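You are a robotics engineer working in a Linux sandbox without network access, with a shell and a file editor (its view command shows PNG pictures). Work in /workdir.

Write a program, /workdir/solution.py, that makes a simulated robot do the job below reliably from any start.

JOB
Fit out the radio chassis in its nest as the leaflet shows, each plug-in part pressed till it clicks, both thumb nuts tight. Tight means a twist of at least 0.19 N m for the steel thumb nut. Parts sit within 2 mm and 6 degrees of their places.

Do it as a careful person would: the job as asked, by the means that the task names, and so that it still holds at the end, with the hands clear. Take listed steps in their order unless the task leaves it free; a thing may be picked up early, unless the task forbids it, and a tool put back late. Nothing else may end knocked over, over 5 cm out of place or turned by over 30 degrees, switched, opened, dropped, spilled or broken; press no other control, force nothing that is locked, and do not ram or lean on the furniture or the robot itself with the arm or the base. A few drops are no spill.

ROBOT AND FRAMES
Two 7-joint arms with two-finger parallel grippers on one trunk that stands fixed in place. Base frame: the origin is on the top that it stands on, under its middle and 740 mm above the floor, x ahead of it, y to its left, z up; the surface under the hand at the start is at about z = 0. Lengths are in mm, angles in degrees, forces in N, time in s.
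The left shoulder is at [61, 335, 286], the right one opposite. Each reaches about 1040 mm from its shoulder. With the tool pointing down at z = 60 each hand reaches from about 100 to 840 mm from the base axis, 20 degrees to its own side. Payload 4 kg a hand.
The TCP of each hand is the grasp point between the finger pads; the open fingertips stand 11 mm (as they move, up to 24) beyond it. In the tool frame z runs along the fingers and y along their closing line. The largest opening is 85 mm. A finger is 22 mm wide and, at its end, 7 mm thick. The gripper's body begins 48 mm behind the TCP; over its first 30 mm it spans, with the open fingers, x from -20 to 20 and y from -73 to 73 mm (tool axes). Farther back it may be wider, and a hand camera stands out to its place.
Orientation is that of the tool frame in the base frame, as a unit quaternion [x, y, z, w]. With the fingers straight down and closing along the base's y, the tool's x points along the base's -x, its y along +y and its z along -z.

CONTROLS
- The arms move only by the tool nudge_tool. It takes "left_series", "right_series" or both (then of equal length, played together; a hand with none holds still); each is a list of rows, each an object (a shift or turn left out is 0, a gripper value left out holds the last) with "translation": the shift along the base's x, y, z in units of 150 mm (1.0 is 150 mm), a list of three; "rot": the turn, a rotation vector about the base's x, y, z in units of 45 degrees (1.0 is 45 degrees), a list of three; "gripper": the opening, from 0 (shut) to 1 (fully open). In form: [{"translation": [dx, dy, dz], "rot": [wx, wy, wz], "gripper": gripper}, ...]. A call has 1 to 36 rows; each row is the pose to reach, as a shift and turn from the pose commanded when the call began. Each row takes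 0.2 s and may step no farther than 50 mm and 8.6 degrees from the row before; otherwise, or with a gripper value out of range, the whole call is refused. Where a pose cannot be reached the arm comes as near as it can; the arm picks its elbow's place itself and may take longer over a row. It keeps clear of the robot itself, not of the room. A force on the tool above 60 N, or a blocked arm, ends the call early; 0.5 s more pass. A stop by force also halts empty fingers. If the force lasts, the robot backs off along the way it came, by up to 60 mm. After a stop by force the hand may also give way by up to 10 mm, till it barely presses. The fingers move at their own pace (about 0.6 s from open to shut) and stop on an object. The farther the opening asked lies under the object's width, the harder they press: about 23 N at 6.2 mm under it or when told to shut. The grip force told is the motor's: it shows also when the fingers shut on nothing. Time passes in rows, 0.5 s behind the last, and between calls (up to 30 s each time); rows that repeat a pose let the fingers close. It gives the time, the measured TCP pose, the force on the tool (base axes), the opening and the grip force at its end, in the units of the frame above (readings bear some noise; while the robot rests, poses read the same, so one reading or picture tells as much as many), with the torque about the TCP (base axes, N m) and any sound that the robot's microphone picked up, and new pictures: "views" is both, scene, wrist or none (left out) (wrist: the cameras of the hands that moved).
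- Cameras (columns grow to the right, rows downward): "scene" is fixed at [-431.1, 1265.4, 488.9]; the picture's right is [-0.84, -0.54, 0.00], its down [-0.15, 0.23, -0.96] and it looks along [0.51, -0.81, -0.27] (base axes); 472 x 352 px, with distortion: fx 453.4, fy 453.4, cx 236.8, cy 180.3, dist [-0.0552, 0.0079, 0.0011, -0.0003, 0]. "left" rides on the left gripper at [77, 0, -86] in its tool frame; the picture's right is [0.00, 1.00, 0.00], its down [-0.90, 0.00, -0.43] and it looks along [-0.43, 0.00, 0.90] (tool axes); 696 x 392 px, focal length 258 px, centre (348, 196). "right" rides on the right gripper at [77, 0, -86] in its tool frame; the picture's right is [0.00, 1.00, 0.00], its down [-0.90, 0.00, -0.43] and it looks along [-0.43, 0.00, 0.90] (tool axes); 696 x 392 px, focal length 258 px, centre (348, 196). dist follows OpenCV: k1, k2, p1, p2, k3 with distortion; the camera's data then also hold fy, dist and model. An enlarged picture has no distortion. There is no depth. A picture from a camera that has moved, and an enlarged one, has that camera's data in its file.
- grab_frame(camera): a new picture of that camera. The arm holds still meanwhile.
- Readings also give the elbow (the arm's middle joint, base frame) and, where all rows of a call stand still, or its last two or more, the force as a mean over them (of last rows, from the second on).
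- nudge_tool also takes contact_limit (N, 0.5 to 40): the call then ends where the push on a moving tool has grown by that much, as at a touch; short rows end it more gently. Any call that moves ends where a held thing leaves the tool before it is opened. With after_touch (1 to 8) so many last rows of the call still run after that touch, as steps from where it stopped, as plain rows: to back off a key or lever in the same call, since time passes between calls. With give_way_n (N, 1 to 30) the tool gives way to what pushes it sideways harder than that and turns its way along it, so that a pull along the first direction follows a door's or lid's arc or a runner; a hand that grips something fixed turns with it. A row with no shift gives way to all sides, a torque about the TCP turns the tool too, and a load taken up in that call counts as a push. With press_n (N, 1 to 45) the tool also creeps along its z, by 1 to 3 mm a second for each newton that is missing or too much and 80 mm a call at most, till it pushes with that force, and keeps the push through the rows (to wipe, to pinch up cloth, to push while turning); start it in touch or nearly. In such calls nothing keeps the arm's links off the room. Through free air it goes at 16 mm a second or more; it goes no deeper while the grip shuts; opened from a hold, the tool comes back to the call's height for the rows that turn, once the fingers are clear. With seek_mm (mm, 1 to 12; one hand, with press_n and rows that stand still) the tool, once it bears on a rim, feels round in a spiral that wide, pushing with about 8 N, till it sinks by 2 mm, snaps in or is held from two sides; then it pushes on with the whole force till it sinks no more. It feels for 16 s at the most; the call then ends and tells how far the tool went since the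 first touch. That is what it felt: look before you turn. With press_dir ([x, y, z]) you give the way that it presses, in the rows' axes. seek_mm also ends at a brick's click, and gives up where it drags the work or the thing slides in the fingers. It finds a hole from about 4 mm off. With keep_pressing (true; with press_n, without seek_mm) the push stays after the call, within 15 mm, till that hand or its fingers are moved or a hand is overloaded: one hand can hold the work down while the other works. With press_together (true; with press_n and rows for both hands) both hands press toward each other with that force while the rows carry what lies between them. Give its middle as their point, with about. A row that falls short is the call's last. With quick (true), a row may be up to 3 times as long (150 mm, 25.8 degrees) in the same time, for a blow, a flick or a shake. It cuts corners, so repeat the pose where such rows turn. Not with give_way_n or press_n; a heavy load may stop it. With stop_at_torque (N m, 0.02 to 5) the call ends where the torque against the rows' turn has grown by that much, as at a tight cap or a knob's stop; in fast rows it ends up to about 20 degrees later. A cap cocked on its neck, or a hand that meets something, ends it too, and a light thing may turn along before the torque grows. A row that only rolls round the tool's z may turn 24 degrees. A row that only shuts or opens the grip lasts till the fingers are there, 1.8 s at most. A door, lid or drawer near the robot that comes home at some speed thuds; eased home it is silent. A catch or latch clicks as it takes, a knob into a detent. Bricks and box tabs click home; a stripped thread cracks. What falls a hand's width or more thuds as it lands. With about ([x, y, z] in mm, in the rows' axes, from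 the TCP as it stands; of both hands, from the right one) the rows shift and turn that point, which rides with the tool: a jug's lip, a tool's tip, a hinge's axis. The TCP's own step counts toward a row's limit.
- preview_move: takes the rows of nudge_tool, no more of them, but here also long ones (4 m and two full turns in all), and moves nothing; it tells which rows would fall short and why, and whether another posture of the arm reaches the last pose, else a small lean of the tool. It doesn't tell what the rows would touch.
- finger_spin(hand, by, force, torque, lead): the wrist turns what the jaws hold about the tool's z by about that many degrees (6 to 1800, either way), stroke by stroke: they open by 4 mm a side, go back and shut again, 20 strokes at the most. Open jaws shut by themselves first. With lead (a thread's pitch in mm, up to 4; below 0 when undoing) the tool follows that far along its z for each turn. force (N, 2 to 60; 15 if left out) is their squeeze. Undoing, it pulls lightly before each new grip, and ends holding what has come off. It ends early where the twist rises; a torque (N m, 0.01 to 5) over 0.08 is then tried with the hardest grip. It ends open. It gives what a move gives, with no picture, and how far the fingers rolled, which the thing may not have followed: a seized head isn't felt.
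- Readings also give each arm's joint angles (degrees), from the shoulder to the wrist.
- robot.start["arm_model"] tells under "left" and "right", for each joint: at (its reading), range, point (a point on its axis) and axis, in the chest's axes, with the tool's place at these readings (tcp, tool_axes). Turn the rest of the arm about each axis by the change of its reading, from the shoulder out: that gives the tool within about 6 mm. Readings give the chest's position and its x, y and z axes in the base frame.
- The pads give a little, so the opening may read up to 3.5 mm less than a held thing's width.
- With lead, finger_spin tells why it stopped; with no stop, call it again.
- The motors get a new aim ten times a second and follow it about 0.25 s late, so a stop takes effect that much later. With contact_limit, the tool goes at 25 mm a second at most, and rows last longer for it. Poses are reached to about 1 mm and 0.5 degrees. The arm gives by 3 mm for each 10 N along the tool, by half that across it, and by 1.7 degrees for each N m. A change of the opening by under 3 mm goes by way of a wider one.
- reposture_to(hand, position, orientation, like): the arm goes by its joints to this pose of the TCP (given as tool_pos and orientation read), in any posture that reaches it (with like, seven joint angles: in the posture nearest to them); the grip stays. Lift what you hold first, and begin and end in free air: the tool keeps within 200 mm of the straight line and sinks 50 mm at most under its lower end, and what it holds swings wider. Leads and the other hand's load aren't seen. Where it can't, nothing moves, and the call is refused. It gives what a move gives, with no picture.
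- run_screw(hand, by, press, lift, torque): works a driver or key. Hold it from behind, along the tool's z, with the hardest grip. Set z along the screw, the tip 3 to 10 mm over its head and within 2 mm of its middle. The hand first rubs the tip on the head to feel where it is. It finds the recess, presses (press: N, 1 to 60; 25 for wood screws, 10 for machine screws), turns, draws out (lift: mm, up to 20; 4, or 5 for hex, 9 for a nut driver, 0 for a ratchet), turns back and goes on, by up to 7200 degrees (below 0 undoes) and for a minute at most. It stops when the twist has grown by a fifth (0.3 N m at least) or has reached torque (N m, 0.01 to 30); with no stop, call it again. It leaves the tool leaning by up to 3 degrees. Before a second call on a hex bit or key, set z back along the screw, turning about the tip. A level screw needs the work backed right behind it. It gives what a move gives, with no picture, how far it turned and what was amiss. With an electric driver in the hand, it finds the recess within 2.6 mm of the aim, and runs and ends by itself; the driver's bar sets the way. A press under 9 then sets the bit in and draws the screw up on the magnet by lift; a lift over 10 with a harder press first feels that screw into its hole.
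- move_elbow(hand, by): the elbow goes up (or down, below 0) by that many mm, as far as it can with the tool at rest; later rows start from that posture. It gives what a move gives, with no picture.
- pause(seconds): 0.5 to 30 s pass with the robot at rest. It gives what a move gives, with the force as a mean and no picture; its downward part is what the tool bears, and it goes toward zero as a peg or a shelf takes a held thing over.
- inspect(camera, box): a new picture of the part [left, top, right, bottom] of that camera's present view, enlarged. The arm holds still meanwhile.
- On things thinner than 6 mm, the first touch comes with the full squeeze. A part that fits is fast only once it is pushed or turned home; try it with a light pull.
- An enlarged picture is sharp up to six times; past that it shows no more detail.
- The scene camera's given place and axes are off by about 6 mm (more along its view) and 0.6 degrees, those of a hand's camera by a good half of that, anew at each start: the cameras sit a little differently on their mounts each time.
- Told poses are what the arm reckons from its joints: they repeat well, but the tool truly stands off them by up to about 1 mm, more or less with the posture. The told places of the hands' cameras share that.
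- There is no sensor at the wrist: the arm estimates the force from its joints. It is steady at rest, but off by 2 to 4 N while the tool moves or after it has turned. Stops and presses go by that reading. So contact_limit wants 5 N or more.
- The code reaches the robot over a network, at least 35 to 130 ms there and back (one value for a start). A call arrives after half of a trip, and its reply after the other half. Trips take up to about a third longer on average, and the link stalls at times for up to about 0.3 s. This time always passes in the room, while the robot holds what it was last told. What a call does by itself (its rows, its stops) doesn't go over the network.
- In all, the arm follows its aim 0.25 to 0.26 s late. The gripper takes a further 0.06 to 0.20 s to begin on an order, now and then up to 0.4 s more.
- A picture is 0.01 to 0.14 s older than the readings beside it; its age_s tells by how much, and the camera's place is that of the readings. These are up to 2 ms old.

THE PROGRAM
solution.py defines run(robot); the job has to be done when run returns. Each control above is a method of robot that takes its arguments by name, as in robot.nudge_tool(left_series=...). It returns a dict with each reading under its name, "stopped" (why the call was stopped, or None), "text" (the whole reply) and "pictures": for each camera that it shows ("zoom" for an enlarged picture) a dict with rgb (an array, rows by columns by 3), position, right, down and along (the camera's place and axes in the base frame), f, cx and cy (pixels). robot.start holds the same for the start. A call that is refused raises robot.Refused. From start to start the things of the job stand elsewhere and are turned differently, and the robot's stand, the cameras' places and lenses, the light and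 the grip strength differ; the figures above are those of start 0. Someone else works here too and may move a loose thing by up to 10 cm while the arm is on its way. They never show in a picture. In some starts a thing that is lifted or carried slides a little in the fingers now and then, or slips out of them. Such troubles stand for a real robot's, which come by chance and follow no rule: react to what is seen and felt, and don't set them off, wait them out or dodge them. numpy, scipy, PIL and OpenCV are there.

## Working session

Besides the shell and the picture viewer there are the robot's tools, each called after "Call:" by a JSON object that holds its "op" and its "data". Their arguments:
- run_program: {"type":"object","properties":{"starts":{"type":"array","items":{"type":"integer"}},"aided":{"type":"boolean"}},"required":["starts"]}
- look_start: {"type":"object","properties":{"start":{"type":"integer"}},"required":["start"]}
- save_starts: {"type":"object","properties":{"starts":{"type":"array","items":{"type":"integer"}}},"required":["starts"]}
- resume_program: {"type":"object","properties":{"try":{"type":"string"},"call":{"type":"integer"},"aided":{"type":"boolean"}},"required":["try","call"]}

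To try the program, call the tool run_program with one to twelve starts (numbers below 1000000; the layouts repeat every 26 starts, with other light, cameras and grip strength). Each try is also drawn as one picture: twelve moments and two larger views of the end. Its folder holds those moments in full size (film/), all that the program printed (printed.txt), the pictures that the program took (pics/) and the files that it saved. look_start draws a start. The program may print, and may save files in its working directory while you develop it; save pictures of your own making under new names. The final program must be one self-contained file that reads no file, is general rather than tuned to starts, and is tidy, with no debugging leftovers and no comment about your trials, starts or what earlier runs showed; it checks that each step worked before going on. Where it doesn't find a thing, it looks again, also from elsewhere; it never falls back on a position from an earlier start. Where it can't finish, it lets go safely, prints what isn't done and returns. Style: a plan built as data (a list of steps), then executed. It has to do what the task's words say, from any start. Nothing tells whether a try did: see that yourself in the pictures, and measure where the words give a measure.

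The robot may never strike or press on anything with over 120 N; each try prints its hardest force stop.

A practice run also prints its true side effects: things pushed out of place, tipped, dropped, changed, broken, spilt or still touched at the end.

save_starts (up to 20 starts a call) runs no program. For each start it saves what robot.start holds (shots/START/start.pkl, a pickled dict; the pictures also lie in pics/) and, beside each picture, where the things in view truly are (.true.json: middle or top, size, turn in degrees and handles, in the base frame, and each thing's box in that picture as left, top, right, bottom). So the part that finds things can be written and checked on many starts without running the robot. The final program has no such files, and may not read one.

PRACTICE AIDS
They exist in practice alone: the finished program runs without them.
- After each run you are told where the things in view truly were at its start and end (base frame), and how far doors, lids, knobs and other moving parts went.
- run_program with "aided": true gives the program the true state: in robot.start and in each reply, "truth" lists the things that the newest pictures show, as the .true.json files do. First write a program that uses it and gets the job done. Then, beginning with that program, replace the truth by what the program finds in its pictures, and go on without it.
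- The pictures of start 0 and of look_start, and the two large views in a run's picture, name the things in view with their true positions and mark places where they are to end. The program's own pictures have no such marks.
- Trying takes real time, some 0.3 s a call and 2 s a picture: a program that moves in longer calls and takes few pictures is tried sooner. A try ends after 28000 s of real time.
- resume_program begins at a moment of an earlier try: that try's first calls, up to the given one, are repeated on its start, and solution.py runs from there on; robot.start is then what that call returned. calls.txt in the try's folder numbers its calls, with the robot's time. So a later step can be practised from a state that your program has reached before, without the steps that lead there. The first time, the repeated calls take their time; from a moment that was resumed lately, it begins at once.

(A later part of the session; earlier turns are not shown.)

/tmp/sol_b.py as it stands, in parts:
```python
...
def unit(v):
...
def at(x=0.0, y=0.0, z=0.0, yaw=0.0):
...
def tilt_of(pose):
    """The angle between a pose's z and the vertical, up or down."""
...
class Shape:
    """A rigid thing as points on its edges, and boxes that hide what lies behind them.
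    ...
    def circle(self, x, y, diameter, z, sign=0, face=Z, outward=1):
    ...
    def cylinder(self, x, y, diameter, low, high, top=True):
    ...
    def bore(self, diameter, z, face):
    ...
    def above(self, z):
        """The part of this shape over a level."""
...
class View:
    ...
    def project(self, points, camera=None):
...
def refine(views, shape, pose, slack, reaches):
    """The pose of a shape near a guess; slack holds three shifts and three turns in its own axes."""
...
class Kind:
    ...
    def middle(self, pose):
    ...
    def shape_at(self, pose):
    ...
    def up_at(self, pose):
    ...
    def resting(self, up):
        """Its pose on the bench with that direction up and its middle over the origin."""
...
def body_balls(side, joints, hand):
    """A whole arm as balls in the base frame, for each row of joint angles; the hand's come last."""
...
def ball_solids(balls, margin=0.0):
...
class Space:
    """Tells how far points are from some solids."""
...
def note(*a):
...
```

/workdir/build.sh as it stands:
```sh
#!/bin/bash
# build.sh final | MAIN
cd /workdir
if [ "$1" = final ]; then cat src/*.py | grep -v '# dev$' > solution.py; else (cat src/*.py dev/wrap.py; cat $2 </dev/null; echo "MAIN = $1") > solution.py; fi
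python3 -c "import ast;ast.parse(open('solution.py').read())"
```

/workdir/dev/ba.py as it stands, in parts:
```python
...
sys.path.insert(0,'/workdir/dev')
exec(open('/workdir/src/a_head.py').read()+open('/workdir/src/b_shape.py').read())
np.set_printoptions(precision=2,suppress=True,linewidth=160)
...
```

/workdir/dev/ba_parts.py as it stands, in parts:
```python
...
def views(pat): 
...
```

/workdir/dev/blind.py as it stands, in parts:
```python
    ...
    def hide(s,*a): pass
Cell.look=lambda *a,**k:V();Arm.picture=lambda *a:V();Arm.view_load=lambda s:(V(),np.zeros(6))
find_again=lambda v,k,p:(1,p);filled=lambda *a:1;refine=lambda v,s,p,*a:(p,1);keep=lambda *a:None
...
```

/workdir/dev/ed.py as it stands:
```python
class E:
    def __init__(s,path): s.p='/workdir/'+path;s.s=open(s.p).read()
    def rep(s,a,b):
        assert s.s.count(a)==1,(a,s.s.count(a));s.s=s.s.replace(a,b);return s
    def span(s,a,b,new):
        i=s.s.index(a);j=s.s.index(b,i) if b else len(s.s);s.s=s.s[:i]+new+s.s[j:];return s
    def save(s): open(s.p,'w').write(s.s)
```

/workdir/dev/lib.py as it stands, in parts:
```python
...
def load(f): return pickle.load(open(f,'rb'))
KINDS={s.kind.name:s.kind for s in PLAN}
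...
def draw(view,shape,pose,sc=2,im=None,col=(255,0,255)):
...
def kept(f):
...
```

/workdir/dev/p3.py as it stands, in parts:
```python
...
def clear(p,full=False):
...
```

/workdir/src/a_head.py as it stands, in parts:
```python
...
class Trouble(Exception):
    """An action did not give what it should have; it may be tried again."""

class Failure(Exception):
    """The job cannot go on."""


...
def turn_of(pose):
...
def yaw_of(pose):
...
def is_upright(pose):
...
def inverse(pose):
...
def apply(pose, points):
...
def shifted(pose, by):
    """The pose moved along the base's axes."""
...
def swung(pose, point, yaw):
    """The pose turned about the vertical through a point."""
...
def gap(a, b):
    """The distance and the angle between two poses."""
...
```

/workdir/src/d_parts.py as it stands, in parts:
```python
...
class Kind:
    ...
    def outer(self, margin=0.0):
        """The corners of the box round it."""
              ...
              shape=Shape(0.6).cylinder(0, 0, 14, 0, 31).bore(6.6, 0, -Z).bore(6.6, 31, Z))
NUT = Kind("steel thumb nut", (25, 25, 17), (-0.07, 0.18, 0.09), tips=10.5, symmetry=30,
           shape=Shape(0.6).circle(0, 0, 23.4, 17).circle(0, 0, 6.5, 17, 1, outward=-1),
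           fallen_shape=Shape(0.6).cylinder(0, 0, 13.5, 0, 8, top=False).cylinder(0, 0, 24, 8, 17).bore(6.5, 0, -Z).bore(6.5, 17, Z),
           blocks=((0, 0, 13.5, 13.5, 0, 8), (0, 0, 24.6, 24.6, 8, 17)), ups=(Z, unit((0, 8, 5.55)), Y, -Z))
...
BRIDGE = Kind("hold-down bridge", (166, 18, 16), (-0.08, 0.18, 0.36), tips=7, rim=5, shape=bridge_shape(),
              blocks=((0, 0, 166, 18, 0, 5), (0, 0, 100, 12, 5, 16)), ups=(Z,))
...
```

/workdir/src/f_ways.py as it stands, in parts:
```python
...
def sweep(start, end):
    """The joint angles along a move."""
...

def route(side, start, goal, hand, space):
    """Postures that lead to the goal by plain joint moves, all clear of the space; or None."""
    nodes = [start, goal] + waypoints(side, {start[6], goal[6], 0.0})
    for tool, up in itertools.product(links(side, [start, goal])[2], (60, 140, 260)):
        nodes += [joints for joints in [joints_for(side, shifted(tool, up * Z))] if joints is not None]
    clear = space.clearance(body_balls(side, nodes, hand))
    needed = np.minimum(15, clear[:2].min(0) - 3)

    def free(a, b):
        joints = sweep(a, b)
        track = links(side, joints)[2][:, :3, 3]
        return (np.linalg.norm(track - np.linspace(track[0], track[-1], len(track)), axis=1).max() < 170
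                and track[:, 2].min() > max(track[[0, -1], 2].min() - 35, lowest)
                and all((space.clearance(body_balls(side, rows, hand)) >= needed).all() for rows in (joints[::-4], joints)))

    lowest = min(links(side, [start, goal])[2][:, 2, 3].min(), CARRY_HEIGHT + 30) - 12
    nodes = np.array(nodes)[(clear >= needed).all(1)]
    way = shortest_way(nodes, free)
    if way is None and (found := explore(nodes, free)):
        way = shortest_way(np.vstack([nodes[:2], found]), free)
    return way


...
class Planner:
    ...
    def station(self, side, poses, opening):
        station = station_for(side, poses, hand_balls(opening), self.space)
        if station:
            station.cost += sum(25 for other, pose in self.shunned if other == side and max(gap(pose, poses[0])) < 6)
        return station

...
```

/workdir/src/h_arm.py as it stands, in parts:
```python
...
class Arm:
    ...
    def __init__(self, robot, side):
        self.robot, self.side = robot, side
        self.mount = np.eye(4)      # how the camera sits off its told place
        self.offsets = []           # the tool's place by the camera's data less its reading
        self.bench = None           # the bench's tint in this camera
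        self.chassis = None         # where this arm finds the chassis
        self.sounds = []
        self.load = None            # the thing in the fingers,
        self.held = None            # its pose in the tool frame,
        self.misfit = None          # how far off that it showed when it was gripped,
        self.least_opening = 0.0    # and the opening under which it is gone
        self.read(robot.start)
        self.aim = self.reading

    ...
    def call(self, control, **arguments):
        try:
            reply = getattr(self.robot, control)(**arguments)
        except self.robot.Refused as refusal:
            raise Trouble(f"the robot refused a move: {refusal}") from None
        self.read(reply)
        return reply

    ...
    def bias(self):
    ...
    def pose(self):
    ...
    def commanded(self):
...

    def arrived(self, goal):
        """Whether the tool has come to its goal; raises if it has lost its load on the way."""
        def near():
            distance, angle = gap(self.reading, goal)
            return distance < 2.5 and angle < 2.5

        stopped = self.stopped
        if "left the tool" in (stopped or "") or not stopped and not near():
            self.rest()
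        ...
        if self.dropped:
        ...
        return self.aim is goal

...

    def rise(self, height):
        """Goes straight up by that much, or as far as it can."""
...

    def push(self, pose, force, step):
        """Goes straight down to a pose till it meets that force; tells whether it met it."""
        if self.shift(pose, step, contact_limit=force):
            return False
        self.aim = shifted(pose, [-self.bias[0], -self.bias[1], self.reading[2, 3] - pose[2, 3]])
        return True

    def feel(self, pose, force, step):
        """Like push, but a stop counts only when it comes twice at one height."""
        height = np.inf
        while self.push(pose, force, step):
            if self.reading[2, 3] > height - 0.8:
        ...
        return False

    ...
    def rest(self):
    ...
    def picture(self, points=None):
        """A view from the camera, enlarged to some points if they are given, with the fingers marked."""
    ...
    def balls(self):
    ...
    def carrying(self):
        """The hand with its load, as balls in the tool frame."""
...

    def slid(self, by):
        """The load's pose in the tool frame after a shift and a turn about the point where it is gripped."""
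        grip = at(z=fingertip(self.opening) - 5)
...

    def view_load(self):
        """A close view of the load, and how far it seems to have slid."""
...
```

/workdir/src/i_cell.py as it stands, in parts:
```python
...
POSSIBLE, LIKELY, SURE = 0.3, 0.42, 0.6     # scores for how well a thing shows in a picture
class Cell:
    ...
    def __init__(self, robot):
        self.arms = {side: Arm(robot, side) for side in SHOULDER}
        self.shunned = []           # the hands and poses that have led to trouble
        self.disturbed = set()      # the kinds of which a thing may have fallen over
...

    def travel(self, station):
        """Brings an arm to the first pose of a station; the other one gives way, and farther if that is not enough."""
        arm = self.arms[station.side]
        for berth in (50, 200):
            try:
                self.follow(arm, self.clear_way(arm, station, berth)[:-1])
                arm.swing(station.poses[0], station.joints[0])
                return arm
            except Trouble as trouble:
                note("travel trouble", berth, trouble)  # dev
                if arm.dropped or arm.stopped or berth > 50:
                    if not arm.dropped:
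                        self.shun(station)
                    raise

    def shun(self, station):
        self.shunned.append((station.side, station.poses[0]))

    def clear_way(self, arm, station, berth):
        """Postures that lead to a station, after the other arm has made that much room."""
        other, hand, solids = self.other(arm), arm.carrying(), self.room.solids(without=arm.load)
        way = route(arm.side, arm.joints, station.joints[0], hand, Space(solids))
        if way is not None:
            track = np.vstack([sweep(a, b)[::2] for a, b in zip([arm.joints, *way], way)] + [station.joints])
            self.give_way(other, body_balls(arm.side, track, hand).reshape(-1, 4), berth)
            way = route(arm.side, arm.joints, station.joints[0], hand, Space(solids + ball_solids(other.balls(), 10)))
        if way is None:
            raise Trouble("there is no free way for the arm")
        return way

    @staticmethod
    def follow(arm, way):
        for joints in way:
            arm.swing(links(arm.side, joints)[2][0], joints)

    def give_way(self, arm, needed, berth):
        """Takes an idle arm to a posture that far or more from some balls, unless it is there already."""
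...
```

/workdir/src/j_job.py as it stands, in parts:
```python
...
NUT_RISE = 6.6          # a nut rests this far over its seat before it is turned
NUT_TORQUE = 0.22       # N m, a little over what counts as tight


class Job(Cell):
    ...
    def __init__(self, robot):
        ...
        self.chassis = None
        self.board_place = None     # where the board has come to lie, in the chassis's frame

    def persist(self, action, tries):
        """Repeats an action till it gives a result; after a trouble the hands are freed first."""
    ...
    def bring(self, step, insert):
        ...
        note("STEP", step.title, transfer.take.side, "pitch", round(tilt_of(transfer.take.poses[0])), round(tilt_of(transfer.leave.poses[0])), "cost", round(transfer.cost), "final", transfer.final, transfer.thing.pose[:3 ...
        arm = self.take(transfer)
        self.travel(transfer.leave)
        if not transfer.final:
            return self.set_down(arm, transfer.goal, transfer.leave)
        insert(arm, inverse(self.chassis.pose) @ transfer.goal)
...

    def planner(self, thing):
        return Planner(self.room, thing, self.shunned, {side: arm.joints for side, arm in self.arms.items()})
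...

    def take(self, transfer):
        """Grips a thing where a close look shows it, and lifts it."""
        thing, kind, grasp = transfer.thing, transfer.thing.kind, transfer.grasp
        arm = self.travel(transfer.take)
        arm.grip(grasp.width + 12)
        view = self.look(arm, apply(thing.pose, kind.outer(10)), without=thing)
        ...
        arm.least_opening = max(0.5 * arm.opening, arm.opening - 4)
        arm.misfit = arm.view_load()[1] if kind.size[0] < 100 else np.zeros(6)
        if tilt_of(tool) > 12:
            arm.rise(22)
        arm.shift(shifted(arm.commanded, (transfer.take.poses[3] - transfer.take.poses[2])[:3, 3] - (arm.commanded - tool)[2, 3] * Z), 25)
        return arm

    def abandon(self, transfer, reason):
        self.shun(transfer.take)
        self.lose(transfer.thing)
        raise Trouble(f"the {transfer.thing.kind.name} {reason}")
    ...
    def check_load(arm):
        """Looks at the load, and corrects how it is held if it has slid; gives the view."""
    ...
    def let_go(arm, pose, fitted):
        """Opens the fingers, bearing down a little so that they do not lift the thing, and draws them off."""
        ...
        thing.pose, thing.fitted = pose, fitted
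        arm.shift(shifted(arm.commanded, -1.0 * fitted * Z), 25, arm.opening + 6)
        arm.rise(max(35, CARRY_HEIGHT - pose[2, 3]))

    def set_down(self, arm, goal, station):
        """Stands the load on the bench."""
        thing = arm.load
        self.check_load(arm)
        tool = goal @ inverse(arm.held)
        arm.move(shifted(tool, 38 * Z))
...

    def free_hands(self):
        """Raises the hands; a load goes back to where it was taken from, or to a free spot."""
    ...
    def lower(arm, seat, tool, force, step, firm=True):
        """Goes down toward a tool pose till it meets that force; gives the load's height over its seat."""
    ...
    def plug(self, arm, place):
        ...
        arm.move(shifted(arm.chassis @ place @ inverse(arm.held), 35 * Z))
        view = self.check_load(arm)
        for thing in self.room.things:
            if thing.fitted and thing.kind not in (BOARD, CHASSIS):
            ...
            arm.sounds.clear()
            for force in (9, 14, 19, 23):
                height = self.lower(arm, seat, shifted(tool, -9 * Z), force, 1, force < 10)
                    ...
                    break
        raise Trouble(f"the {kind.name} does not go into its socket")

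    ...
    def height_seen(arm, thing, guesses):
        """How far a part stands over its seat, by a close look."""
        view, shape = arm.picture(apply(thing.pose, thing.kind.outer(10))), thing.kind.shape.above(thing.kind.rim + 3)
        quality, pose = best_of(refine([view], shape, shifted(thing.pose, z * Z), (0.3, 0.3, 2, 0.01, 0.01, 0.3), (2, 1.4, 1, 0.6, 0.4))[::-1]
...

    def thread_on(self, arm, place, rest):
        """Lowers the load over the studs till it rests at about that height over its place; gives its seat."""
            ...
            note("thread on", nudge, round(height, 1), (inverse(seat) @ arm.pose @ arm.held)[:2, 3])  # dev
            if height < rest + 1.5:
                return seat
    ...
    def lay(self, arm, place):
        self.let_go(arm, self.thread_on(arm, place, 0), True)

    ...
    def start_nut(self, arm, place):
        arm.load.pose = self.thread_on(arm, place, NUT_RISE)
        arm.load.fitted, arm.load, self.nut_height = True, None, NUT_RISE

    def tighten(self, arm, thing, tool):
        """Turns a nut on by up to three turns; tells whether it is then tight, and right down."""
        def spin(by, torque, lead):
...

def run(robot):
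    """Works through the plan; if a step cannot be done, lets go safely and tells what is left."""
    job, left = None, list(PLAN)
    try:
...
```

```bash
cd /workdir && python3 - <<'EOF'
import sys; sys.path.insert(0,'dev')
from ed import E
e=E('src/a_head.py')
e.rep('''class Failure(Exception):''','''class Blocked(Trouble):
    """An arm did not get to where it should go."""


class Failure(Exception):''').save()

e=E('src/h_arm.py')
e.rep('''        self.misfit = None          # how far off that it showed when it was gripped,
''','')
e.rep('raise Trouble(f"the robot refused a move: {refusal}") from None','raise Blocked(f"the robot refused a move: {refusal}") from None')
e.span("    def arrived(self","    def rise(",'''    def arrived(self, goal, aimed):
        """Whether the tool has come to its goal, at which the robot may still be aimed; raises if the load is gone."""
        def near():
            distance, angle = gap(self.reading, goal)
            return distance < 2.5 and angle < 2.5

        stopped = self.stopped
        if "left the tool" in (stopped or "") or not stopped and not near():
            self.rest()
        self.aim, self.stopped = goal if not stopped and (aimed or near()) else self.reading, stopped
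        if self.dropped:
            raise Trouble(f"the {self.load.kind.name} slipped out of the fingers")
        return not stopped and near()

    def swing(self, pose, joints):
        """Goes to a pose by the joints."""
        goal = shifted(pose, -self.bias)
        self.call("reposture_to", hand=self.side, position=goal[:3, 3].tolist(),
                  orientation=Rotation.from_matrix(goal[:3, :3]).as_quat().tolist(), like=joints.tolist())
        if not self.arrived(goal, False) and (self.stopped or not self.shift(pose, 25)):
            raise Blocked(f"the arm did not reach its posture: {self.stopped}")

    def shift(self, pose, step, opening=None, **limits):
        """Goes straight to a pose, in rows of that length; tells whether it got there."""
        goal = shifted(pose, -self.bias)
        way, turn = goal[:3, 3] - self.aim[:3, 3], turn_of(goal @ inverse(self.aim))
        count = int(np.clip(np.ceil(max(np.linalg.norm(way) / step, np.linalg.norm(turn) / 6)), 1, 35))
        rows = [{"translation": (way * share / 150).tolist(), "rot": (turn * share / 45).tolist()}
                for share in [*np.arange(1, count + 1) / count, 1]]
        if opening is not None:
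            rows[0]["gripper"] = opening / 85
        reply = self.call("nudge_tool", **{f"{self.side}_series": rows}, **limits)
        self.short = "out of reach" in reply["text"]
        return self.arrived(goal, not self.short)

    def move(self, pose, step=25.0):
        if not self.shift(pose, step) and (self.stopped or not self.shift(pose, step)):
            raise Blocked(f"the hand did not reach its place: {self.stopped}")

''')
e.span("    def push(self","    def feel(",'''    def push(self, pose, force, step):
        """Goes straight down to a pose till it meets that force; tells whether it met anything."""
        if self.shift(pose, step, contact_limit=force):
            return False
        if self.stopped:
            self.aim = shifted(pose, [-self.bias[0], -self.bias[1], self.reading[2, 3] - pose[2, 3]])
        elif self.short:
            raise Blocked("the hand cannot go down far enough")
        return True

''')
e.rep('''        self.sounds = []
''','''        self.sounds = []
        self.short = False          # whether the last shift went beyond the arm's reach
''')
e.span("\n    def slid(self",None,'')
e.save()

e=E('src/f_ways.py')
e.rep("station.cost += sum(25 for other, pose in self.shunned if other == side and max(gap(pose, poses[0])) < 6)",
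      "station.cost += sum(25 * np.exp(-(np.abs(other.joints[0] - station.joints[0]).max() / 20) ** 2)\n                                for other in self.shunned if other.side == side)")
e.rep("def route(side, start, goal, hand, space):","def route(side, start, goal, hand, space, margin=15):")
e.rep("needed = np.minimum(15, clear[:2].min(0) - 3)","needed = np.minimum(margin, clear[:2].min(0) - 3)")
e.save()

e=E('src/i_cell.py')
e.rep("self.shunned = []           # the hands and poses that have led to trouble","self.shunned = []           # the stations that have led to trouble")
e.span("    def travel(self","    @staticmethod\n    def follow",'''    def travel(self, station):
        """Brings an arm to the first pose of a station; if the robot refuses, by a way with more room."""
        arm = self.arms[station.side]
        for berth, margin in ((50, 15), (200, 30)):
            try:
                self.follow(arm, self.clear_way(arm, station, berth, margin)[:-1])
                arm.swing(station.poses[0], station.joints[0])
                return arm
            except Blocked as trouble:
                note("travel trouble", berth, trouble)  # dev
                if arm.stopped or berth > 50:
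                    raise

    @contextlib.contextmanager
    def working_at(self, station):
        """Travels to a station, and shuns it from then on if the arm is blocked on the way or there."""
        try:
            yield self.travel(station)
        except Blocked:
            self.shunned.append(station)
            raise

    def clear_way(self, arm, station, berth, margin):
        """Postures that lead to a station, after the other arm has made that much room."""
        other, hand, solids = self.other(arm), arm.carrying(), self.room.solids(without=arm.load)
        way = route(arm.side, arm.joints, station.joints[0], hand, Space(solids), margin)
        if way is not None:
            track = np.vstack([sweep(a, b)[::2] for a, b in zip([arm.joints, *way], way)] + [station.joints])
            self.give_way(other, body_balls(arm.side, track, hand).reshape(-1, 4), berth)
            way = route(arm.side, arm.joints, station.joints[0], hand, Space(solids + ball_solids(other.balls(), 10)), margin)
        if way is None:
            raise Blocked("there is no free way for the arm")
        return way

''')
e.save()

e=E('src/d_parts.py')
e.rep("(-0.07, 0.18, 0.09), tips=10.5, symmetry=30","(-0.07, 0.18, 0.09), tips=8.7, symmetry=30").save()

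e=E('src/j_job.py')
e.rep('''NUT_TORQUE = 0.22       # N m, a little over what counts as tight
''','''NUT_GRIP_RISE = 3.0     # fingers that turn it stay this much higher than on a seated nut, clear of the bridge
''')
e.rep('''        self.board_place = None     # where the board has come to lie, in the chassis's frame
''','''        self.board_place = None     # where the board has come to lie, in the chassis's frame
        self.nut_height = None      # how far the nut that is being turned stands over its seat
''')
e.span("        arm = self.take(transfer)\n","    def planner(",'''        with self.working_at(transfer.take) as arm:
            self.take(arm, transfer)
        with self.working_at(transfer.leave):
            if not transfer.final:
                return self.set_down(arm, transfer.goal)
            insert(arm, inverse(self.chassis.pose) @ transfer.goal)
        return arm, transfer.thing, transfer.thing.pose @ inverse(arm.held)

''')
e.rep("    def take(self, transfer):","    def take(self, arm, transfer):")
e.rep("        arm = self.travel(transfer.take)\n","")
e.rep("        arm.misfit = arm.view_load()[1] if kind.size[0] < 100 else np.zeros(6)\n","")
e.rep('''(arm.commanded - tool)[2, 3] * Z), 25)
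        return arm
''','''(arm.commanded - tool)[2, 3] * Z), 25)
''')
e.rep("        self.shun(transfer.take)\n","        self.shunned.append(transfer.take)\n")
e.span("    @staticmethod\n    def check_load","    @staticmethod\n    def let_go","")
e.rep("arm.shift(shifted(arm.commanded, -1.0 * fitted * Z), 25, arm.opening + 6)",
      "arm.shift(shifted(arm.commanded, (arm.pose[2, 3] - arm.commanded[2, 3] - 1.0 * fitted) * Z), 25, arm.opening + 6)")
e.span("    def set_down(","    def free_hands",'''    def set_down(self, arm, goal):
        """Stands the load on the bench."""
        thing, tool = arm.load, goal @ inverse(arm.held)
        arm.move(shifted(tool, 38 * Z))
        if not arm.feel(shifted(tool, 9 * Z), 6, 4):
            arm.feel(shifted(tool, -5 * Z), 6, 1.5)
        height = (arm.pose @ arm.held)[2, 3] - goal[2, 3]
        note("set down", height)  # dev
        if height > 9:
            raise Blocked("something is in the way on the bench")
        if not is_upright(thing.pose) or height > 1.5:
            self.disturbed.add(thing.kind)
            thing.certainty = LIKELY
        self.let_go(arm, goal, False)

''')
e.rep('''        self.travel(transfer.leave)
        self.set_down(arm, transfer.goal, transfer.leave)
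''','''        with self.working_at(transfer.leave):
            self.set_down(arm, transfer.goal)
''')
e.rep("        view = self.check_load(arm)\n","        view = arm.picture(apply(arm.pose @ arm.held, kind.outer(25)))\n")
e.rep("        self.check_load(arm)\n","")
e.span("            for force in (9, 14, 19, 23):","        raise Trouble(f\"the {kind.name} does not go into its socket",'''            heights = []
            for force in (9, 14, 19, 23):
                heights.append(self.lower(arm, seat, shifted(tool, -9 * Z), force, 1, force < 10) - kind.rim)
                note("plug", nudge, force, round(heights[-1] + kind.rim, 1), (inverse(seat) @ arm.pose @ arm.held)[:2, 3], arm.sounds)  # dev
                if arm.clicked or force > 20 and heights[0] < -1.1 and heights[-1] < -2.5:
                    return self.let_go(arm, seat, True)
                if force > 10 and heights[-1] > max(-2.0, heights[-2] - 0.7):
                    break
''')
e.rep("thing.kind.shape.above(thing.kind.rim + 3)","thing.kind.shape.above(-1 if thing.kind is BRIDGE else thing.kind.rim + 3)")
e.rep("    def thread_on(self, arm, place, rest):","    def thread_on(self, arm, place, rest, slack):")
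e.rep("            if height < rest + 1.5:","            if height < rest + slack:")
e.rep("self.thread_on(arm, place, 0)","self.thread_on(arm, place, 0, 4)")
e.rep("self.thread_on(arm, place, NUT_RISE)","self.thread_on(arm, place, NUT_RISE, 2.5)")
e.span("    def tighten(","\n\ndef run(",'''    def spin(self, arm, thing, tool, by, torque):
        """Turns a nut by up to that angle; tells whether it is then right down, and has held against that torque."""
        level = max(self.nut_height, NUT_GRIP_RISE)
        grip = shifted(swung(tool, tool[:3, 3], yaw_of(arm.pose) - yaw_of(tool)), level * Z)
        if arm.pose[2, 3] > grip[2, 3] + 15:
            arm.move(shifted(grip, 15 * Z))
        arm.feel(grip, 8, 2)
        lead = float(np.clip((level - NUT_GRIP_RISE) * 360 / by, 0.01, 1))
        reply = arm.call("finger_spin", hand=arm.side, by=by, force=15, torque=torque, lead=lead)
        arm.aim = arm.reading
        note("spun", arm.pose[:3, 3] - tool[:3, 3], [l for l in reply["text"].split("\\n") if not l.startswith(("left", "right", "chest", "t:"))])  # dev
        if arm.opening < NUT.size[0] + 5:
            arm.grip(NUT.size[0] + 9)
        self.nut_height = np.clip(self.height_seen(arm, thing, (0, 3, 6)), 0, NUT_RISE)
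        return "torque asked" in reply["text"] and self.nut_height < 1.5

    def tighten(self, arm, thing, tool):
        """Turns a nut down till the twist rises, then tries it with a twist well over what counts as tight."""
        if not any(self.spin(arm, thing, tool, 720, 0.22) for _ in range(7)):
            raise Trouble("the thumb nut does not go down")
        if not any(self.spin(arm, thing, tool, 120, torque) for torque in (0.3, 0.26, 0.22)):
            raise Trouble("the thumb nut does not get tight")
        arm.rise(40)
        return True
''')
e.save()
EOF
cat dev/v1.py | cut -c1-200; grep -n "seated hold" runs/025_*/log.txt | cut -c1-150
```

```text
from lib import *
for f in [f for a in sys.argv[1:] for f in sorted(glob.glob(f'/workdir/runs/{a}*/*_seated.pkl'))]:
    (v,n,seat),tr=kept(f);k=KINDS[n]
    sh=copy.copy(k.shape);sh.rows=sh.rows[sh.rows[:,2]>k.rim+3] if k is not BRIDGE else sh.rows
    r=[refine([v],sh,shifted(seat,z*Z),(.2,.2,3,.01,.01,.2),(2,1.4,1,.6,.4)) for z in (0,4.5)]
    t=[t for t in tr or [] if t['name']==n];t=min(t,key=lambda t:np.linalg.norm(t['centre'][:2]-seat[:2,3])) if t else None
    print(f.split('/')[-2][:12],f[-14:-11],n[:12].ljust(12),[(round(float((p-seat)[2,3]),1),round(float(q),2)) for p,q in r],t and round(t['centre'][2]-k.size[2]/2-seat[2,3],1))
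runs/025_start104/log.txt:631:[845 #458] seated hold-down bridge 5.2158313745826135 0.7876448888815888 ['snap']
runs/025_start104/log.txt:636:[850 #463] seated hold-down bridge 5.1653477607525815 0.8300467147379976 ['snap']
runs/025_start104/log.txt:641:[854 #468] seated hold-down bridge 5.319376757971618 0.8111751177378623 ['snap']
runs/025_start104/log.txt:646:[859 #473] seated hold-down bridge 4.816318884929032 0.8417029922424212 ['snap']
runs/025_start104/log.txt:651:[864 #478] seated hold-down bridge 3.812880345979245 0.82971688776139 ['snap']
runs/025_start104/log.txt:656:[868 #483] seated hold-down bridge 5.250057060602003 0.7891965797297884 ['snap']
runs/025_start105/log.txt:626:[774 #457] seated hold-down bridge 5.9646300605797435 0.8088529837611244 ['snap']
runs/025_start105/log.txt:631:[779 #462] seated hold-down bridge -0.025744259088313015 0.846071407023122 ['snap']
runs/025_start106/log.txt:565:[770 #420] seated hold-down bridge 7.038257424153031 0.8117078091551491 ['snap']
runs/025_start106/log.txt:570:[774 #425] seated hold-down bridge 5.661721133479297 0.8033799454058183 ['snap']
runs/025_start106/log.txt:575:[778 #430] seated hold-down bridge 5.164443041245633 0.8209149777805919 ['snap']
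runs/025_start106/log.txt:580:[782 #435] seated hold-down bridge -0.0029991675639848836 0.8204240883306767 ['snap']
runs/025_start108/log.txt:1407:[1870 #1034] seated hold-down bridge 0.4750452059647614 0.8180267361522279 ['snap']
runs/025_start113/log.txt:1132:[1513 #864] seated hold-down bridge -0.25684990415742703 0.739476804408368 ['snap']
runs/025_start114/log.txt:972:[1264 #733] seated hold-down bridge 0.33871980233630694 0.7894981120538765 ['snap']
runs/025_start120/log.txt:749:[1046 #552] seated hold-down bridge 0.5268941008005328 0.8357390599308085 ['snap']
runs/025_start125/log.txt:824:[1044 #599] seated hold-down bridge 0.30269599129555047 0.8393251671225362 ['snap']
runs/025_start126/log.txt:758:[909 #544] seated hold-down bridge 4.8049610348357135 0.9071769695420124 ['snap']
runs/025_start126/log.txt:763:[913 #549] seated hold-down bridge 4.785162968713173 0.8488841184310223 ['snap']
runs/025_start126/log.txt:768:[918 #554] seated hold-down bridge 0.8524528335078116 0.9122344308248075 ['snap']
```

```bash
cd /workdir && cat > dev/v2.py <<'EOF'
from lib import *
for f in [f for a in sys.argv[1:] for f in sorted(glob.glob(f'/workdir/runs/{a}*/*_seated.pkl'))]:
    (v,n,seat),tr=kept(f);k=KINDS[n]
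    if k is not BRIDGE: continue
    r=[refine([v],k.shape,shifted(seat,z*Z),(.3,.3,2,.01,.01,.3),(2,1.4,1,.6,.4)) for z in (0,4.5)]
    print(f.split('/')[-2][:12],f[-14:-11],[(round(float((p-seat)[2,3]),1),round(float(q),2)) for p,q in r],end=' | ')
EOF
cd dev; python3 v2.py 025; cd ..; sed -i 's/;Arm.view_load=lambda s:(V(),np.zeros(6))//' dev/blind.py; ./build.sh plain_run; cp solution.py /tmp/sol_b.py; cd dev; (SRC=/tmp/sol_b.py python3 blind.py 025_start118 025_start129 025_start107 & SRC=/tmp/sol_b.py python3 blind.py 025_start120 025_start108 025_start125; wait) 2>&1 | cut -c1-250
```

```text
025_start104 107 [(0.3, 0.87), (0.4, 0.86)] | 025_start104 108 [(0.4, 0.88), (0.5, 0.88)] | 025_start104 109 [(0.3, 0.89), (0.4, 0.89)] | 025_start104 110 [(0.2, 0.89), (0.2, 0.89)] | 025_start104 111 [(0.1, 0.89), (0.2, 0.89)] | 025_start104 112 [(0.3, 0.88), (0.3, 0.88)] | 025_start105 096 [(0.0, 0.83), (0.1, 0.83)] | 025_start105 097 [(-0.2, 0.88), (-0.1, 0.88)] | 025_start106 085 [(-0.0, 0.86), (0.0, 0.86)] | 025_start106 086 [(0.3, 0.89), (0.4, 0.89)] | 025_start106 087 [(0.1, 0.89), (0.1, 0.89)] | 025_start106 088 [(-0.1, 0.91), (-0.1, 0.92)] | 025_start108 168 [(0.3, 0.9), (0.3, 0.9)] | 025_start113 122 [(-0.0, 0.86), (0.1, 0.86)] | 025_start114 130 [(0.2, 0.91), (0.2, 0.91)] | 025_start120 104 [(0.4, 0.9), (0.5, 0.9)] | 025_start125 154 [(0.2, 0.91), (0.3, 0.91)] | 025_start126 164 [(0.3, 0.89), (0.4, 0.89)] | 025_start126 165 [(0.5, 0.89), (0.5, 0.89)] | 025_start126 166 [(0.2, 0.91), (0.3, 0.91)] | == 025_start120
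All parts are fitted and both thumb nuts are tight.
robot time 1053.0193444030601 real 25 cpu 25
not in place: []
== 025_start108
All parts are fitted and both thumb nuts are tight.
robot time 1338.1389771544805 real 39 cpu 64
not in place: []
== 025_start125
All parts are fitted and both thumb nuts are tight.
robot time 1175.390413315742 real 47 cpu 110
not in place: []
== 025_start118
All parts are fitted and both thumb nuts are tight.
robot time 1415.4869860773013 real 96 cpu 93
not in place: []
== 025_start129
All parts are fitted and both thumb nuts are tight.
robot time 1298.22439838897 real 44 cpu 139
not in place: []
== 025_start107
All parts are fitted and both thumb nuts are tight.
robot time 1107.6808083948272 real 32 cpu 173
not in place: []
```

```bash
cd /workdir && grep -E "STEP|TROUBLE|travel tr" /tmp/blind_025_start118/log.txt | cut -c1-150 | head -8; grep -E "examine|STEP.*nut|TROUBLE" runs/025_start105/log.txt | cut -c1-190 | tail -32; ls runs/025_start105/*study.pkl | xargs -n1 basename | tr '\n' ' '
```

```text
[0 #0] STEP board onto the studs, red ring over the red pin left pitch 16 16 cost 27 final True [100.   128.43   0.24] [0. 0. 1.]
[45 #17] STEP brown power connector into its socket right pitch 30 30 cost 44 final False [-78.23  51.03   0.  ] [0. 0. 1.]
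[108 #36] STEP brown power connector into its socket left pitch 0 0 cost 6 final True [ 334.85 -141.42    0.  ] [0. 0. 1.]
[119 #39] travel trouble 50 there is no free way for the arm
[171 #55] STEP grey speaker connector into its socket left pitch 0 0 cost 4 final True [ -24.75 -181.63    0.  ] [0. 0. 1.]
[224 #73] STEP yellow phone connector into its socket left pitch 8 8 cost 10 final True [  47.23 -204.84    0.  ] [0. 0. 1.]
[263 #88] STEP silver tuner into its socket left pitch 8 8 cost 10 final True [ 422.78 -303.9     0.  ] [0. 0. 1.]
[299 #101] STEP blue wireless module into its socket right pitch 16 16 cost 24 final True [ 365.84 -405.75    0.  ] [0. 0. 1.]
[285 #160] TROUBLE the yellow phone connector does not go into its socket
[358 #206] TROUBLE the silver tuner slipped out of the fingers
[397 #228] examine silver tuner 4 views 0.5353851207282134 (([0., 0., 1.]), ([ 434.25, -278.97,   15.  ])) was [-0. -0. -1.] [ 431.69 -279.05   15.  ]
[526 #299] examine black heat sink 4 views 0.5350706639998457 (([0., 0., 1.]), ([ 524.94, -180.93,   13.  ])) was [0. 0. 1.] [ 522.45 -184.77   13.  ]
[774 #457] TROUBLE the hold-down bridge does not lie right down
[779 #462] STEP first thumb nut tight right pitch 0 0 cost 2 final True [ 390.07 -170.87    0.  ] [0. 0. 1.]
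[794 #472] TROUBLE the steel thumb nut slipped out of the fingers
[833 #493] examine steel thumb nut 4 views 0.5904793545796876 (([0., 0., 1.]), ([ 406.81, -113.03,    8.5 ])) was [0. 0. 1.] [ 403.95 -111.99    8.5 ]
[833 #493] STEP first thumb nut tight right pitch 0 0 cost 1 final True [ 406.81 -113.03    0.  ] [0. 0. 1.]
[849 #502] TROUBLE the steel thumb nut slipped out of the fingers
[1162 #668] examine steel thumb nut 0 views 1.0 (([0., 0., 1.]), ([ 142.86, -333.81,    8.5 ])) was [0. 0. 1.] [ 142.86 -333.81    8.5 ]
[1162 #668] STEP first thumb nut tight left pitch 20 20 cost 39 final False [ 142.86 -333.81    0.  ] [0. 0. 1.]
[1308 #735] examine steel thumb nut 4 views 0.24975980025970163 (([0.  , 0.82, 0.57]), ([ 395.84, -114.94,   10.39])) was [0.   0.82 0.57] [ 396.99 -110.19   10.39]
[1623 #897] examine steel thumb nut 4 views 0.7387201428487852 (([0., 0., 1.]), ([156.05, 170.56,   8.5 ])) was [0. 0. 1.] [160.76 175.25   8.5 ]
[1623 #897] STEP first thumb nut tight right pitch 0 0 cost 1 final True [156.05 170.56   0.  ] [0. 0. 1.]
[1636 #905] TROUBLE the steel thumb nut slipped out of the fingers
[1711 #945] examine steel thumb nut 4 views 0.4702293171067561 (([-0., -0., -1.]), ([181.78, 183.65,   8.5 ])) was [-0. -0. -1.] [182.37 183.     8.5 ]
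[1739 #958] examine steel thumb nut 4 views 0.2719750977830897 (([0.  , 0.82, 0.57]), ([ 395.82, -115.23,   10.39])) was [0. 0. 1.] [ 387.45 -120.96    8.5 ]
[2044 #1116] examine steel thumb nut 4 views 0.5473425470480492 (([-0., -0., -1.]), ([181.67, 183.69,   8.5 ])) was [-0. -0. -1.] [183.3  183.33   8.5 ]
[2044 #1116] TROUBLE the steel thumb nut is out of reach
[2329 #1269] examine steel thumb nut 4 views 0.5197485834273484 (([-0., -0., -1.]), ([181.76, 183.7 ,   8.5 ])) was [-0. -0. -1.] [183.   183.46   8.5 ]
[2329 #1269] TROUBLE the steel thumb nut is out of reach
052_study.pkl 065_study.pkl 102_study.pkl 161_study.pkl 177_study.pkl 229_study.pkl 239_study.pkl 240_study.pkl 287_study.pkl 333_study.pkl 
```

```bash
cd /workdir && cat > dev/n1.py <<'EOF'
from lib import *
rows=[]
for f in sys.argv[1:]:
    (views,n,was,pose),tr=kept(glob.glob(f'/workdir/runs/{f}_study.pkl')[0]);k=KINDS[n]
    pose=was if pose is None else pose
    print([ (t['centre'],t['tilt'],t['foot_top_z']) for t in tr or [] if t['name']==n])
    ims=[]
    for v in views[:4]:
        c=np.rint(v.project(k.middle(pose)[None])[0]).astype(int);im=draw(v,k.shape_at(pose),pose,sc=1);im=cv2.copyMakeBorder(im,200,200,200,200,0)
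        ims.append(im[c[1]+200-170:c[1]+200+170,c[0]+200-170:c[0]+200+170])
    while len(ims)<4: ims.append(np.zeros((340,340,3),np.uint8))
    rows.append(np.hstack(ims))
cv2.imwrite('/workdir/pics/m.png',np.vstack(rows))
EOF
cd dev; python3 n1.py 025_start105/177 025_start105/287 025_start105/102
```

```text
[([157.0, 171.0, 9.0], 0, [0.0, 17.0]), ([396.0, -115.0, 10.0], 47, [-7.0, 28.0])]
[([182.0, 184.0, 9.0], 180, [0.0, 17.0])]
[([150.0, -333.0, 9.0], 0, [0.0, 17.0])]
```

View /workdir/pics/m.png

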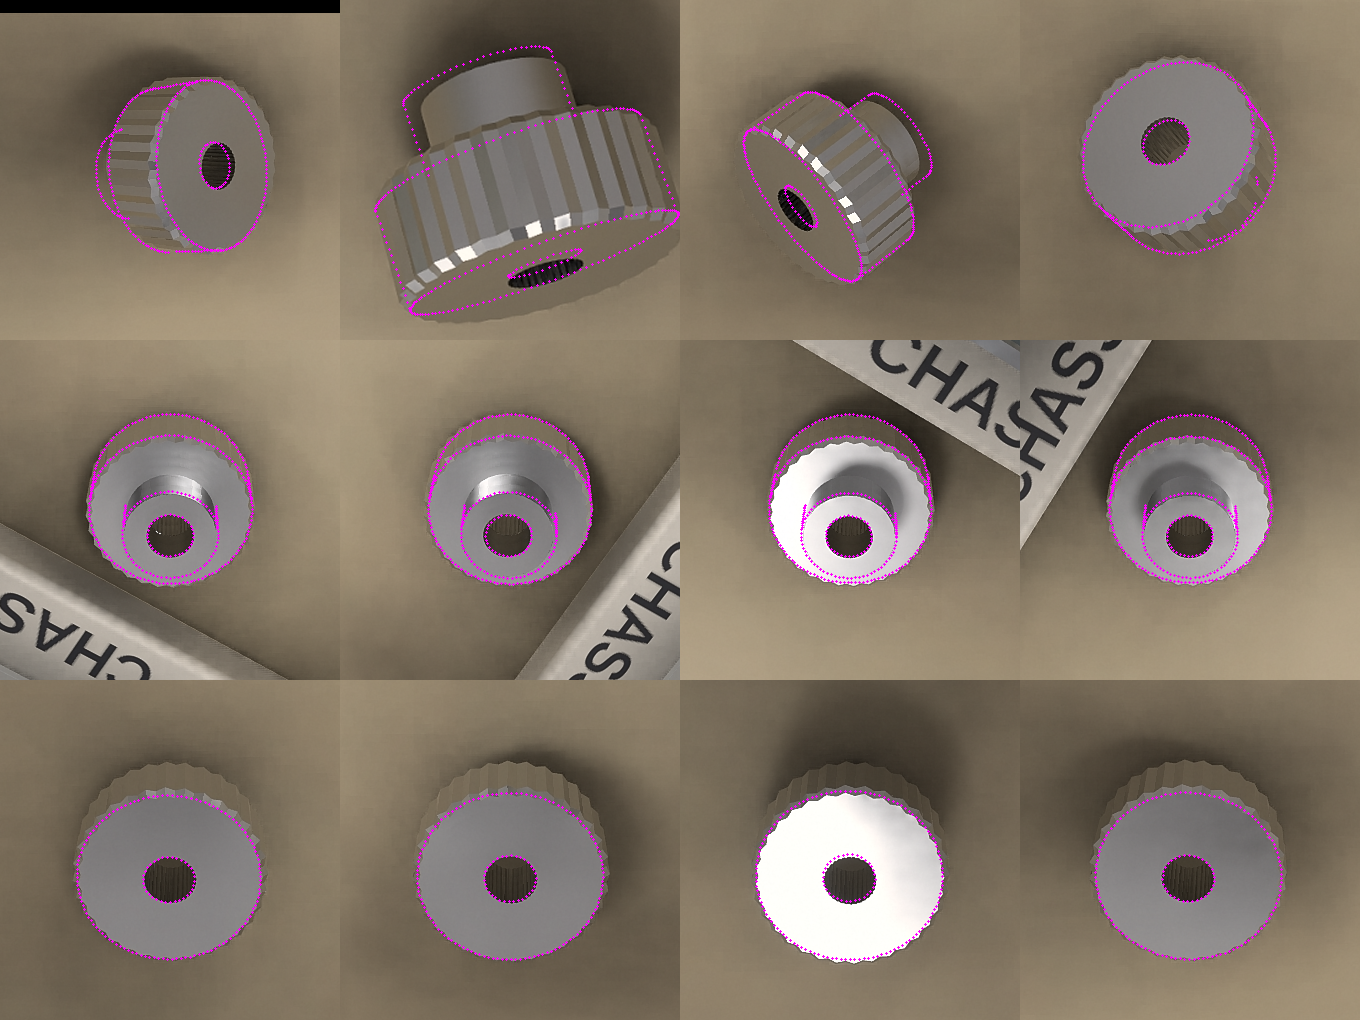

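```bash
cd /workdir && cat > dev/n2.py <<'EOF'
from lib import *
D=[kept(glob.glob(f'/workdir/runs/025_start105/{f}_study.pkl')[0])[0] for f in (177,240,287,333)]
for cd,h,hd,td in ((13.5,8,24,24),(13,7,24.6,23.4),(12.5,7,24.6,23.4),(13,6.5,24.6,23.4),(13,7.5,24.6,23.4),(13,7,25,23.2),(13,7,24.2,23.2),(13,6,24.6,23.4),(13.5,7,24.6,23.4)):
    sh=Shape(0.6).cylinder(0,0,cd,0,h,top=False).cylinder(0,0,hd,h,16.3,top=False).circle(0,0,td,17).bore(6.5,0,-Z).bore(6.5,17,Z)
    out=[]
    for views,n,was,pose in D:
        if tilt_of(pose)>20: pose=at(*NUT.middle(pose)[:2],0,yaw_of(pose@inverse(NUT.resting(NUT.up_at(pose)))))@NUT.resting(unit((0,7,6.5)))
        p,q=refine(views,sh,pose,(2,2,2,5,5,.1),(3,2,1.4,1,.6,.4));out.append((round(float(q),2),round(float(tilt_of(p))),round(float(NUT.middle(p)[2]),1)))
    print(cd,h,hd,td,out)
EOF
cd dev; python3 n2.py
```

```text
13.5 8 24 24 [(0.42, 45, 9.9), (0.5, 45, 9.9), (0.56, 0, 8.7), (0.53, 1, 8.7)]
13 7 24.6 23.4 [(0.6, 47, 10.2), (0.61, 47, 10.1), (0.53, 1, 7.9), (0.53, 1, 7.8)]
12.5 7 24.6 23.4 [(0.57, 47, 10.2), (0.58, 47, 10.1), (0.54, 1, 7.8), (0.54, 1, 7.7)]
13 6.5 24.6 23.4 [(0.55, 47, 10.1), (0.56, 47, 10.1), (0.49, 1, 7.5), (0.49, 1, 7.3)]
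13 7.5 24.6 23.4 [(0.67, 47, 10.2), (0.68, 47, 10.2), (0.59, 1, 8.3), (0.6, 1, 8.3)]
13 7 25 23.2 [(0.59, 47, 10.1), (0.58, 47, 10.1), (0.49, 1, 8.5), (0.53, 1, 8.4)]
13 7 24.2 23.2 [(0.61, 47, 10.2), (0.63, 47, 10.2), (0.51, 1, 8.0), (0.49, 1, 8.0)]
13 6 24.6 23.4 [(0.36, 43, 9.9), (0.38, 43, 9.9), (0.44, 1, 7.5), (0.46, 1, 6.7)]
13.5 7 24.6 23.4 [(0.58, 47, 10.2), (0.6, 47, 10.1), (0.51, 1, 7.8), (0.52, 1, 7.7)]
```

```bash
cd /workdir && python3 - <<'EOF'
import sys; sys.path.insert(0,'dev')
from ed import E
e=E('src/d_parts.py')
e.span("           fallen_shape=Shape(0.6).cylinder(0, 0, 13.5","\n\nSOCKETS",'''           fallen_shape=Shape(0.6).cylinder(0, 0, 13, 0, 7.5, top=False).cylinder(0, 0, 24.6, 7.5, 16.3, top=False)
           .circle(0, 0, 23.4, 17).bore(6.5, 0, -Z).bore(6.5, 17, Z),
           blocks=((0, 0, 12.4, 12.4, 0, 7.5), (0, 0, 24.6, 24.6, 7.5, 17)), ups=(Z, unit((0, 7, 6.5)), Y, -Z))''').save()
EOF
for f in runs/02[0-5]*/log.txt; do grep -B6 "slipped out" $f | grep -E "^\[[0-9]+ #[0-9]+\]       |slipped" | sed "s|^|${f:5:12} |" | cut -c1-215; done | head -70
```

```text
025_start105 [349 #202]       r nudge [ 0.  0. 95.] g=-1 lim=None -> [400.3, -349.1, 135.2] w 13.2 F [2.2, 1.3, -0.8] 
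025_start105 [351 #203]       l repos [ 45   6   0 120   0  54  53] -> [272.1, 117.7, 210.0] w 20.1 F [0.4, 0.3, -0.5] [ 44   6  -1 120   0  54  53] 
025_start105 [354 #204]       l repos [105  24   0  59   0  97  53] -> [-64.8, -133.7, 400.1] w 20.1 F [-0.5, -0.4, 2.5] [103  24  -3  59   1  97  52] 
025_start105 [357 #205]       r repos [66 44  0 73  0 63 23] -> [454.5, -135.5, 131.4] w 0.0 F [2.8, 0.7, -1.1] [ 44  31  25 103 -16  50  77] stopped (right hand): the held thing left the tool; the commanded pose is
025_start105 [358 #206] travel trouble 50 the silver tuner slipped out of the fingers
025_start105 [358 #206] TROUBLE the silver tuner slipped out of the fingers
025_start105 [788 #467]       r nudge [  0.   0. -22.] g=-1 lim=7 -> [392.6, -169.7, 33.7] w 36.3 F [-0.9, -0.7, 1.7] 
025_start105 [789 #468]       r nudge [0 0 0] g=0 lim=None -> [392.7, -169.7, 33.7] w 24.8 F [-1.1, -1.7, 1.3] 
025_start105 [790 #470]       r nudge [ 0.  0. 95.] g=-1 lim=None -> [392.8, -169.8, 129.1] w 24.8 F [0.2, -1.0, -0.2] 
025_start105 [793 #471]       r repos [68 49  0 64  0 67 21] -> [381.4, 94.5, 133.1] w 0.0 F [-5.1, 3.6, 2.0] [52 40 -1 83  0 58 15] stopped (right hand): the held thing left the tool; the commanded pose is now the 
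025_start105 [794 #472] travel trouble 50 the steel thumb nut slipped out of the fingers
025_start105 [794 #472] TROUBLE the steel thumb nut slipped out of the fingers
025_start105 [842 #497]       r nudge [  0.22  -0.   -53.01] g=-1 lim=None -> [408.5, -113.3, 55.5] w 37.3 F [0.5, -1.2, 0.8] 
025_start105 [845 #498]       r nudge [  0.   0. -22.] g=-1 lim=7 -> [408.0, -113.1, 33.8] w 37.3 F [-1.0, -0.9, 0.6] 
025_start105 [846 #499]       r nudge [0 0 0] g=0 lim=None -> [408.0, -113.1, 33.7] w 24.8 F [-0.9, -0.4, 0.3] 
025_start105 [848 #501]       r nudge [ 0.   -0.   95.01] g=-1 lim=None -> [408.7, -112.1, 129.1] w 0.0 F [-1.5, -0.4, -1.5] stopped in row 5 (right hand): the held thing left the tool; the commanded pose is now the
025_start105 [849 #502] TROUBLE the steel thumb nut slipped out of the fingers
025_start105 [1630 #901]       r nudge [  0.31   0.15 -52.98] g=-1 lim=None -> [157.5, 170.6, 56.2] w 37.0 F [-2.4, -0.9, 1.4] 
025_start105 [1632 #902]       r nudge [  0.   0. -22.] g=-1 lim=7 -> [157.3, 170.5, 34.0] w 37.0 F [0.8, -0.8, 0.3] 
025_start105 [1634 #903]       r nudge [0 0 0] g=0 lim=None -> [157.3, 170.4, 34.0] w 24.1 F [0.8, 0.3, 0.3] 
025_start105 [1636 #905]       r nudge [ 0.    0.   95.01] g=-1 lim=None -> [157.3, 171.0, 128.9] w 0.0 F [1.7, -0.3, -1.0] 
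025_start105 [1636 #905] TROUBLE the steel thumb nut slipped out of the fingers
025_start120 [684 #342]       r nudge [  0.   0. -22.] g=-1 lim=7 -> [715.5, -417.6, 34.1] w 26.9 F [0.5, -0.3, 0.5] 
025_start120 [685 #343]       r nudge [0 0 0] g=0 lim=None -> [715.5, -417.6, 34.3] w 14.9 F [0.8, -0.9, 0.1] 
025_start120 [686 #345]       r nudge [ 0.   -0.   95.06] g=-1 lim=None -> [715.1, -418.0, 128.8] w 14.9 F [1.3, 0.1, -0.1] 
025_start120 [690 #346]       r repos [ 21  11   0 134   0  34 -66] -> [543.0, -266.4, 144.1] w 0.0 F [0.8, -1.1, -0.8] [  7  33  -1  92   0  54 -76] stopped (right hand): the held thing left the tool; the commanded
025_start120 [691 #347] travel trouble 50 the orange relay slipped out of the fingers
025_start120 [691 #347] TROUBLE the orange relay slipped out of the fingers
025_start120 [762 #390]       r nudge [ -0.28  -2.   -52.98] g=-1 lim=None -> [536.8, -313.1, 55.8] w 16.8 F [0.5, 0.8, -2.6] 
025_start120 [765 #391]       r nudge [  0.   0. -22.] g=-1 lim=7 -> [537.5, -313.0, 33.8] w 16.8 F [-2.0, -1.6, -1.3] 
025_start120 [766 #392]       r nudge [0 0 0] g=0 lim=None -> [537.6, -313.0, 33.8] w 5.3 F [-0.7, -1.3, -1.5] 
025_start120 [768 #394]       r nudge [ 0.    0.   95.01] g=-1 lim=None -> [537.0, -313.5, 129.6] w 0.0 F [-0.3, -1.5, -2.1] stopped in row 5 (right hand): the held thing left the tool; the commanded pose is now the
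025_start120 [769 #395] TROUBLE the green blade fuse slipped out of the fingers
```

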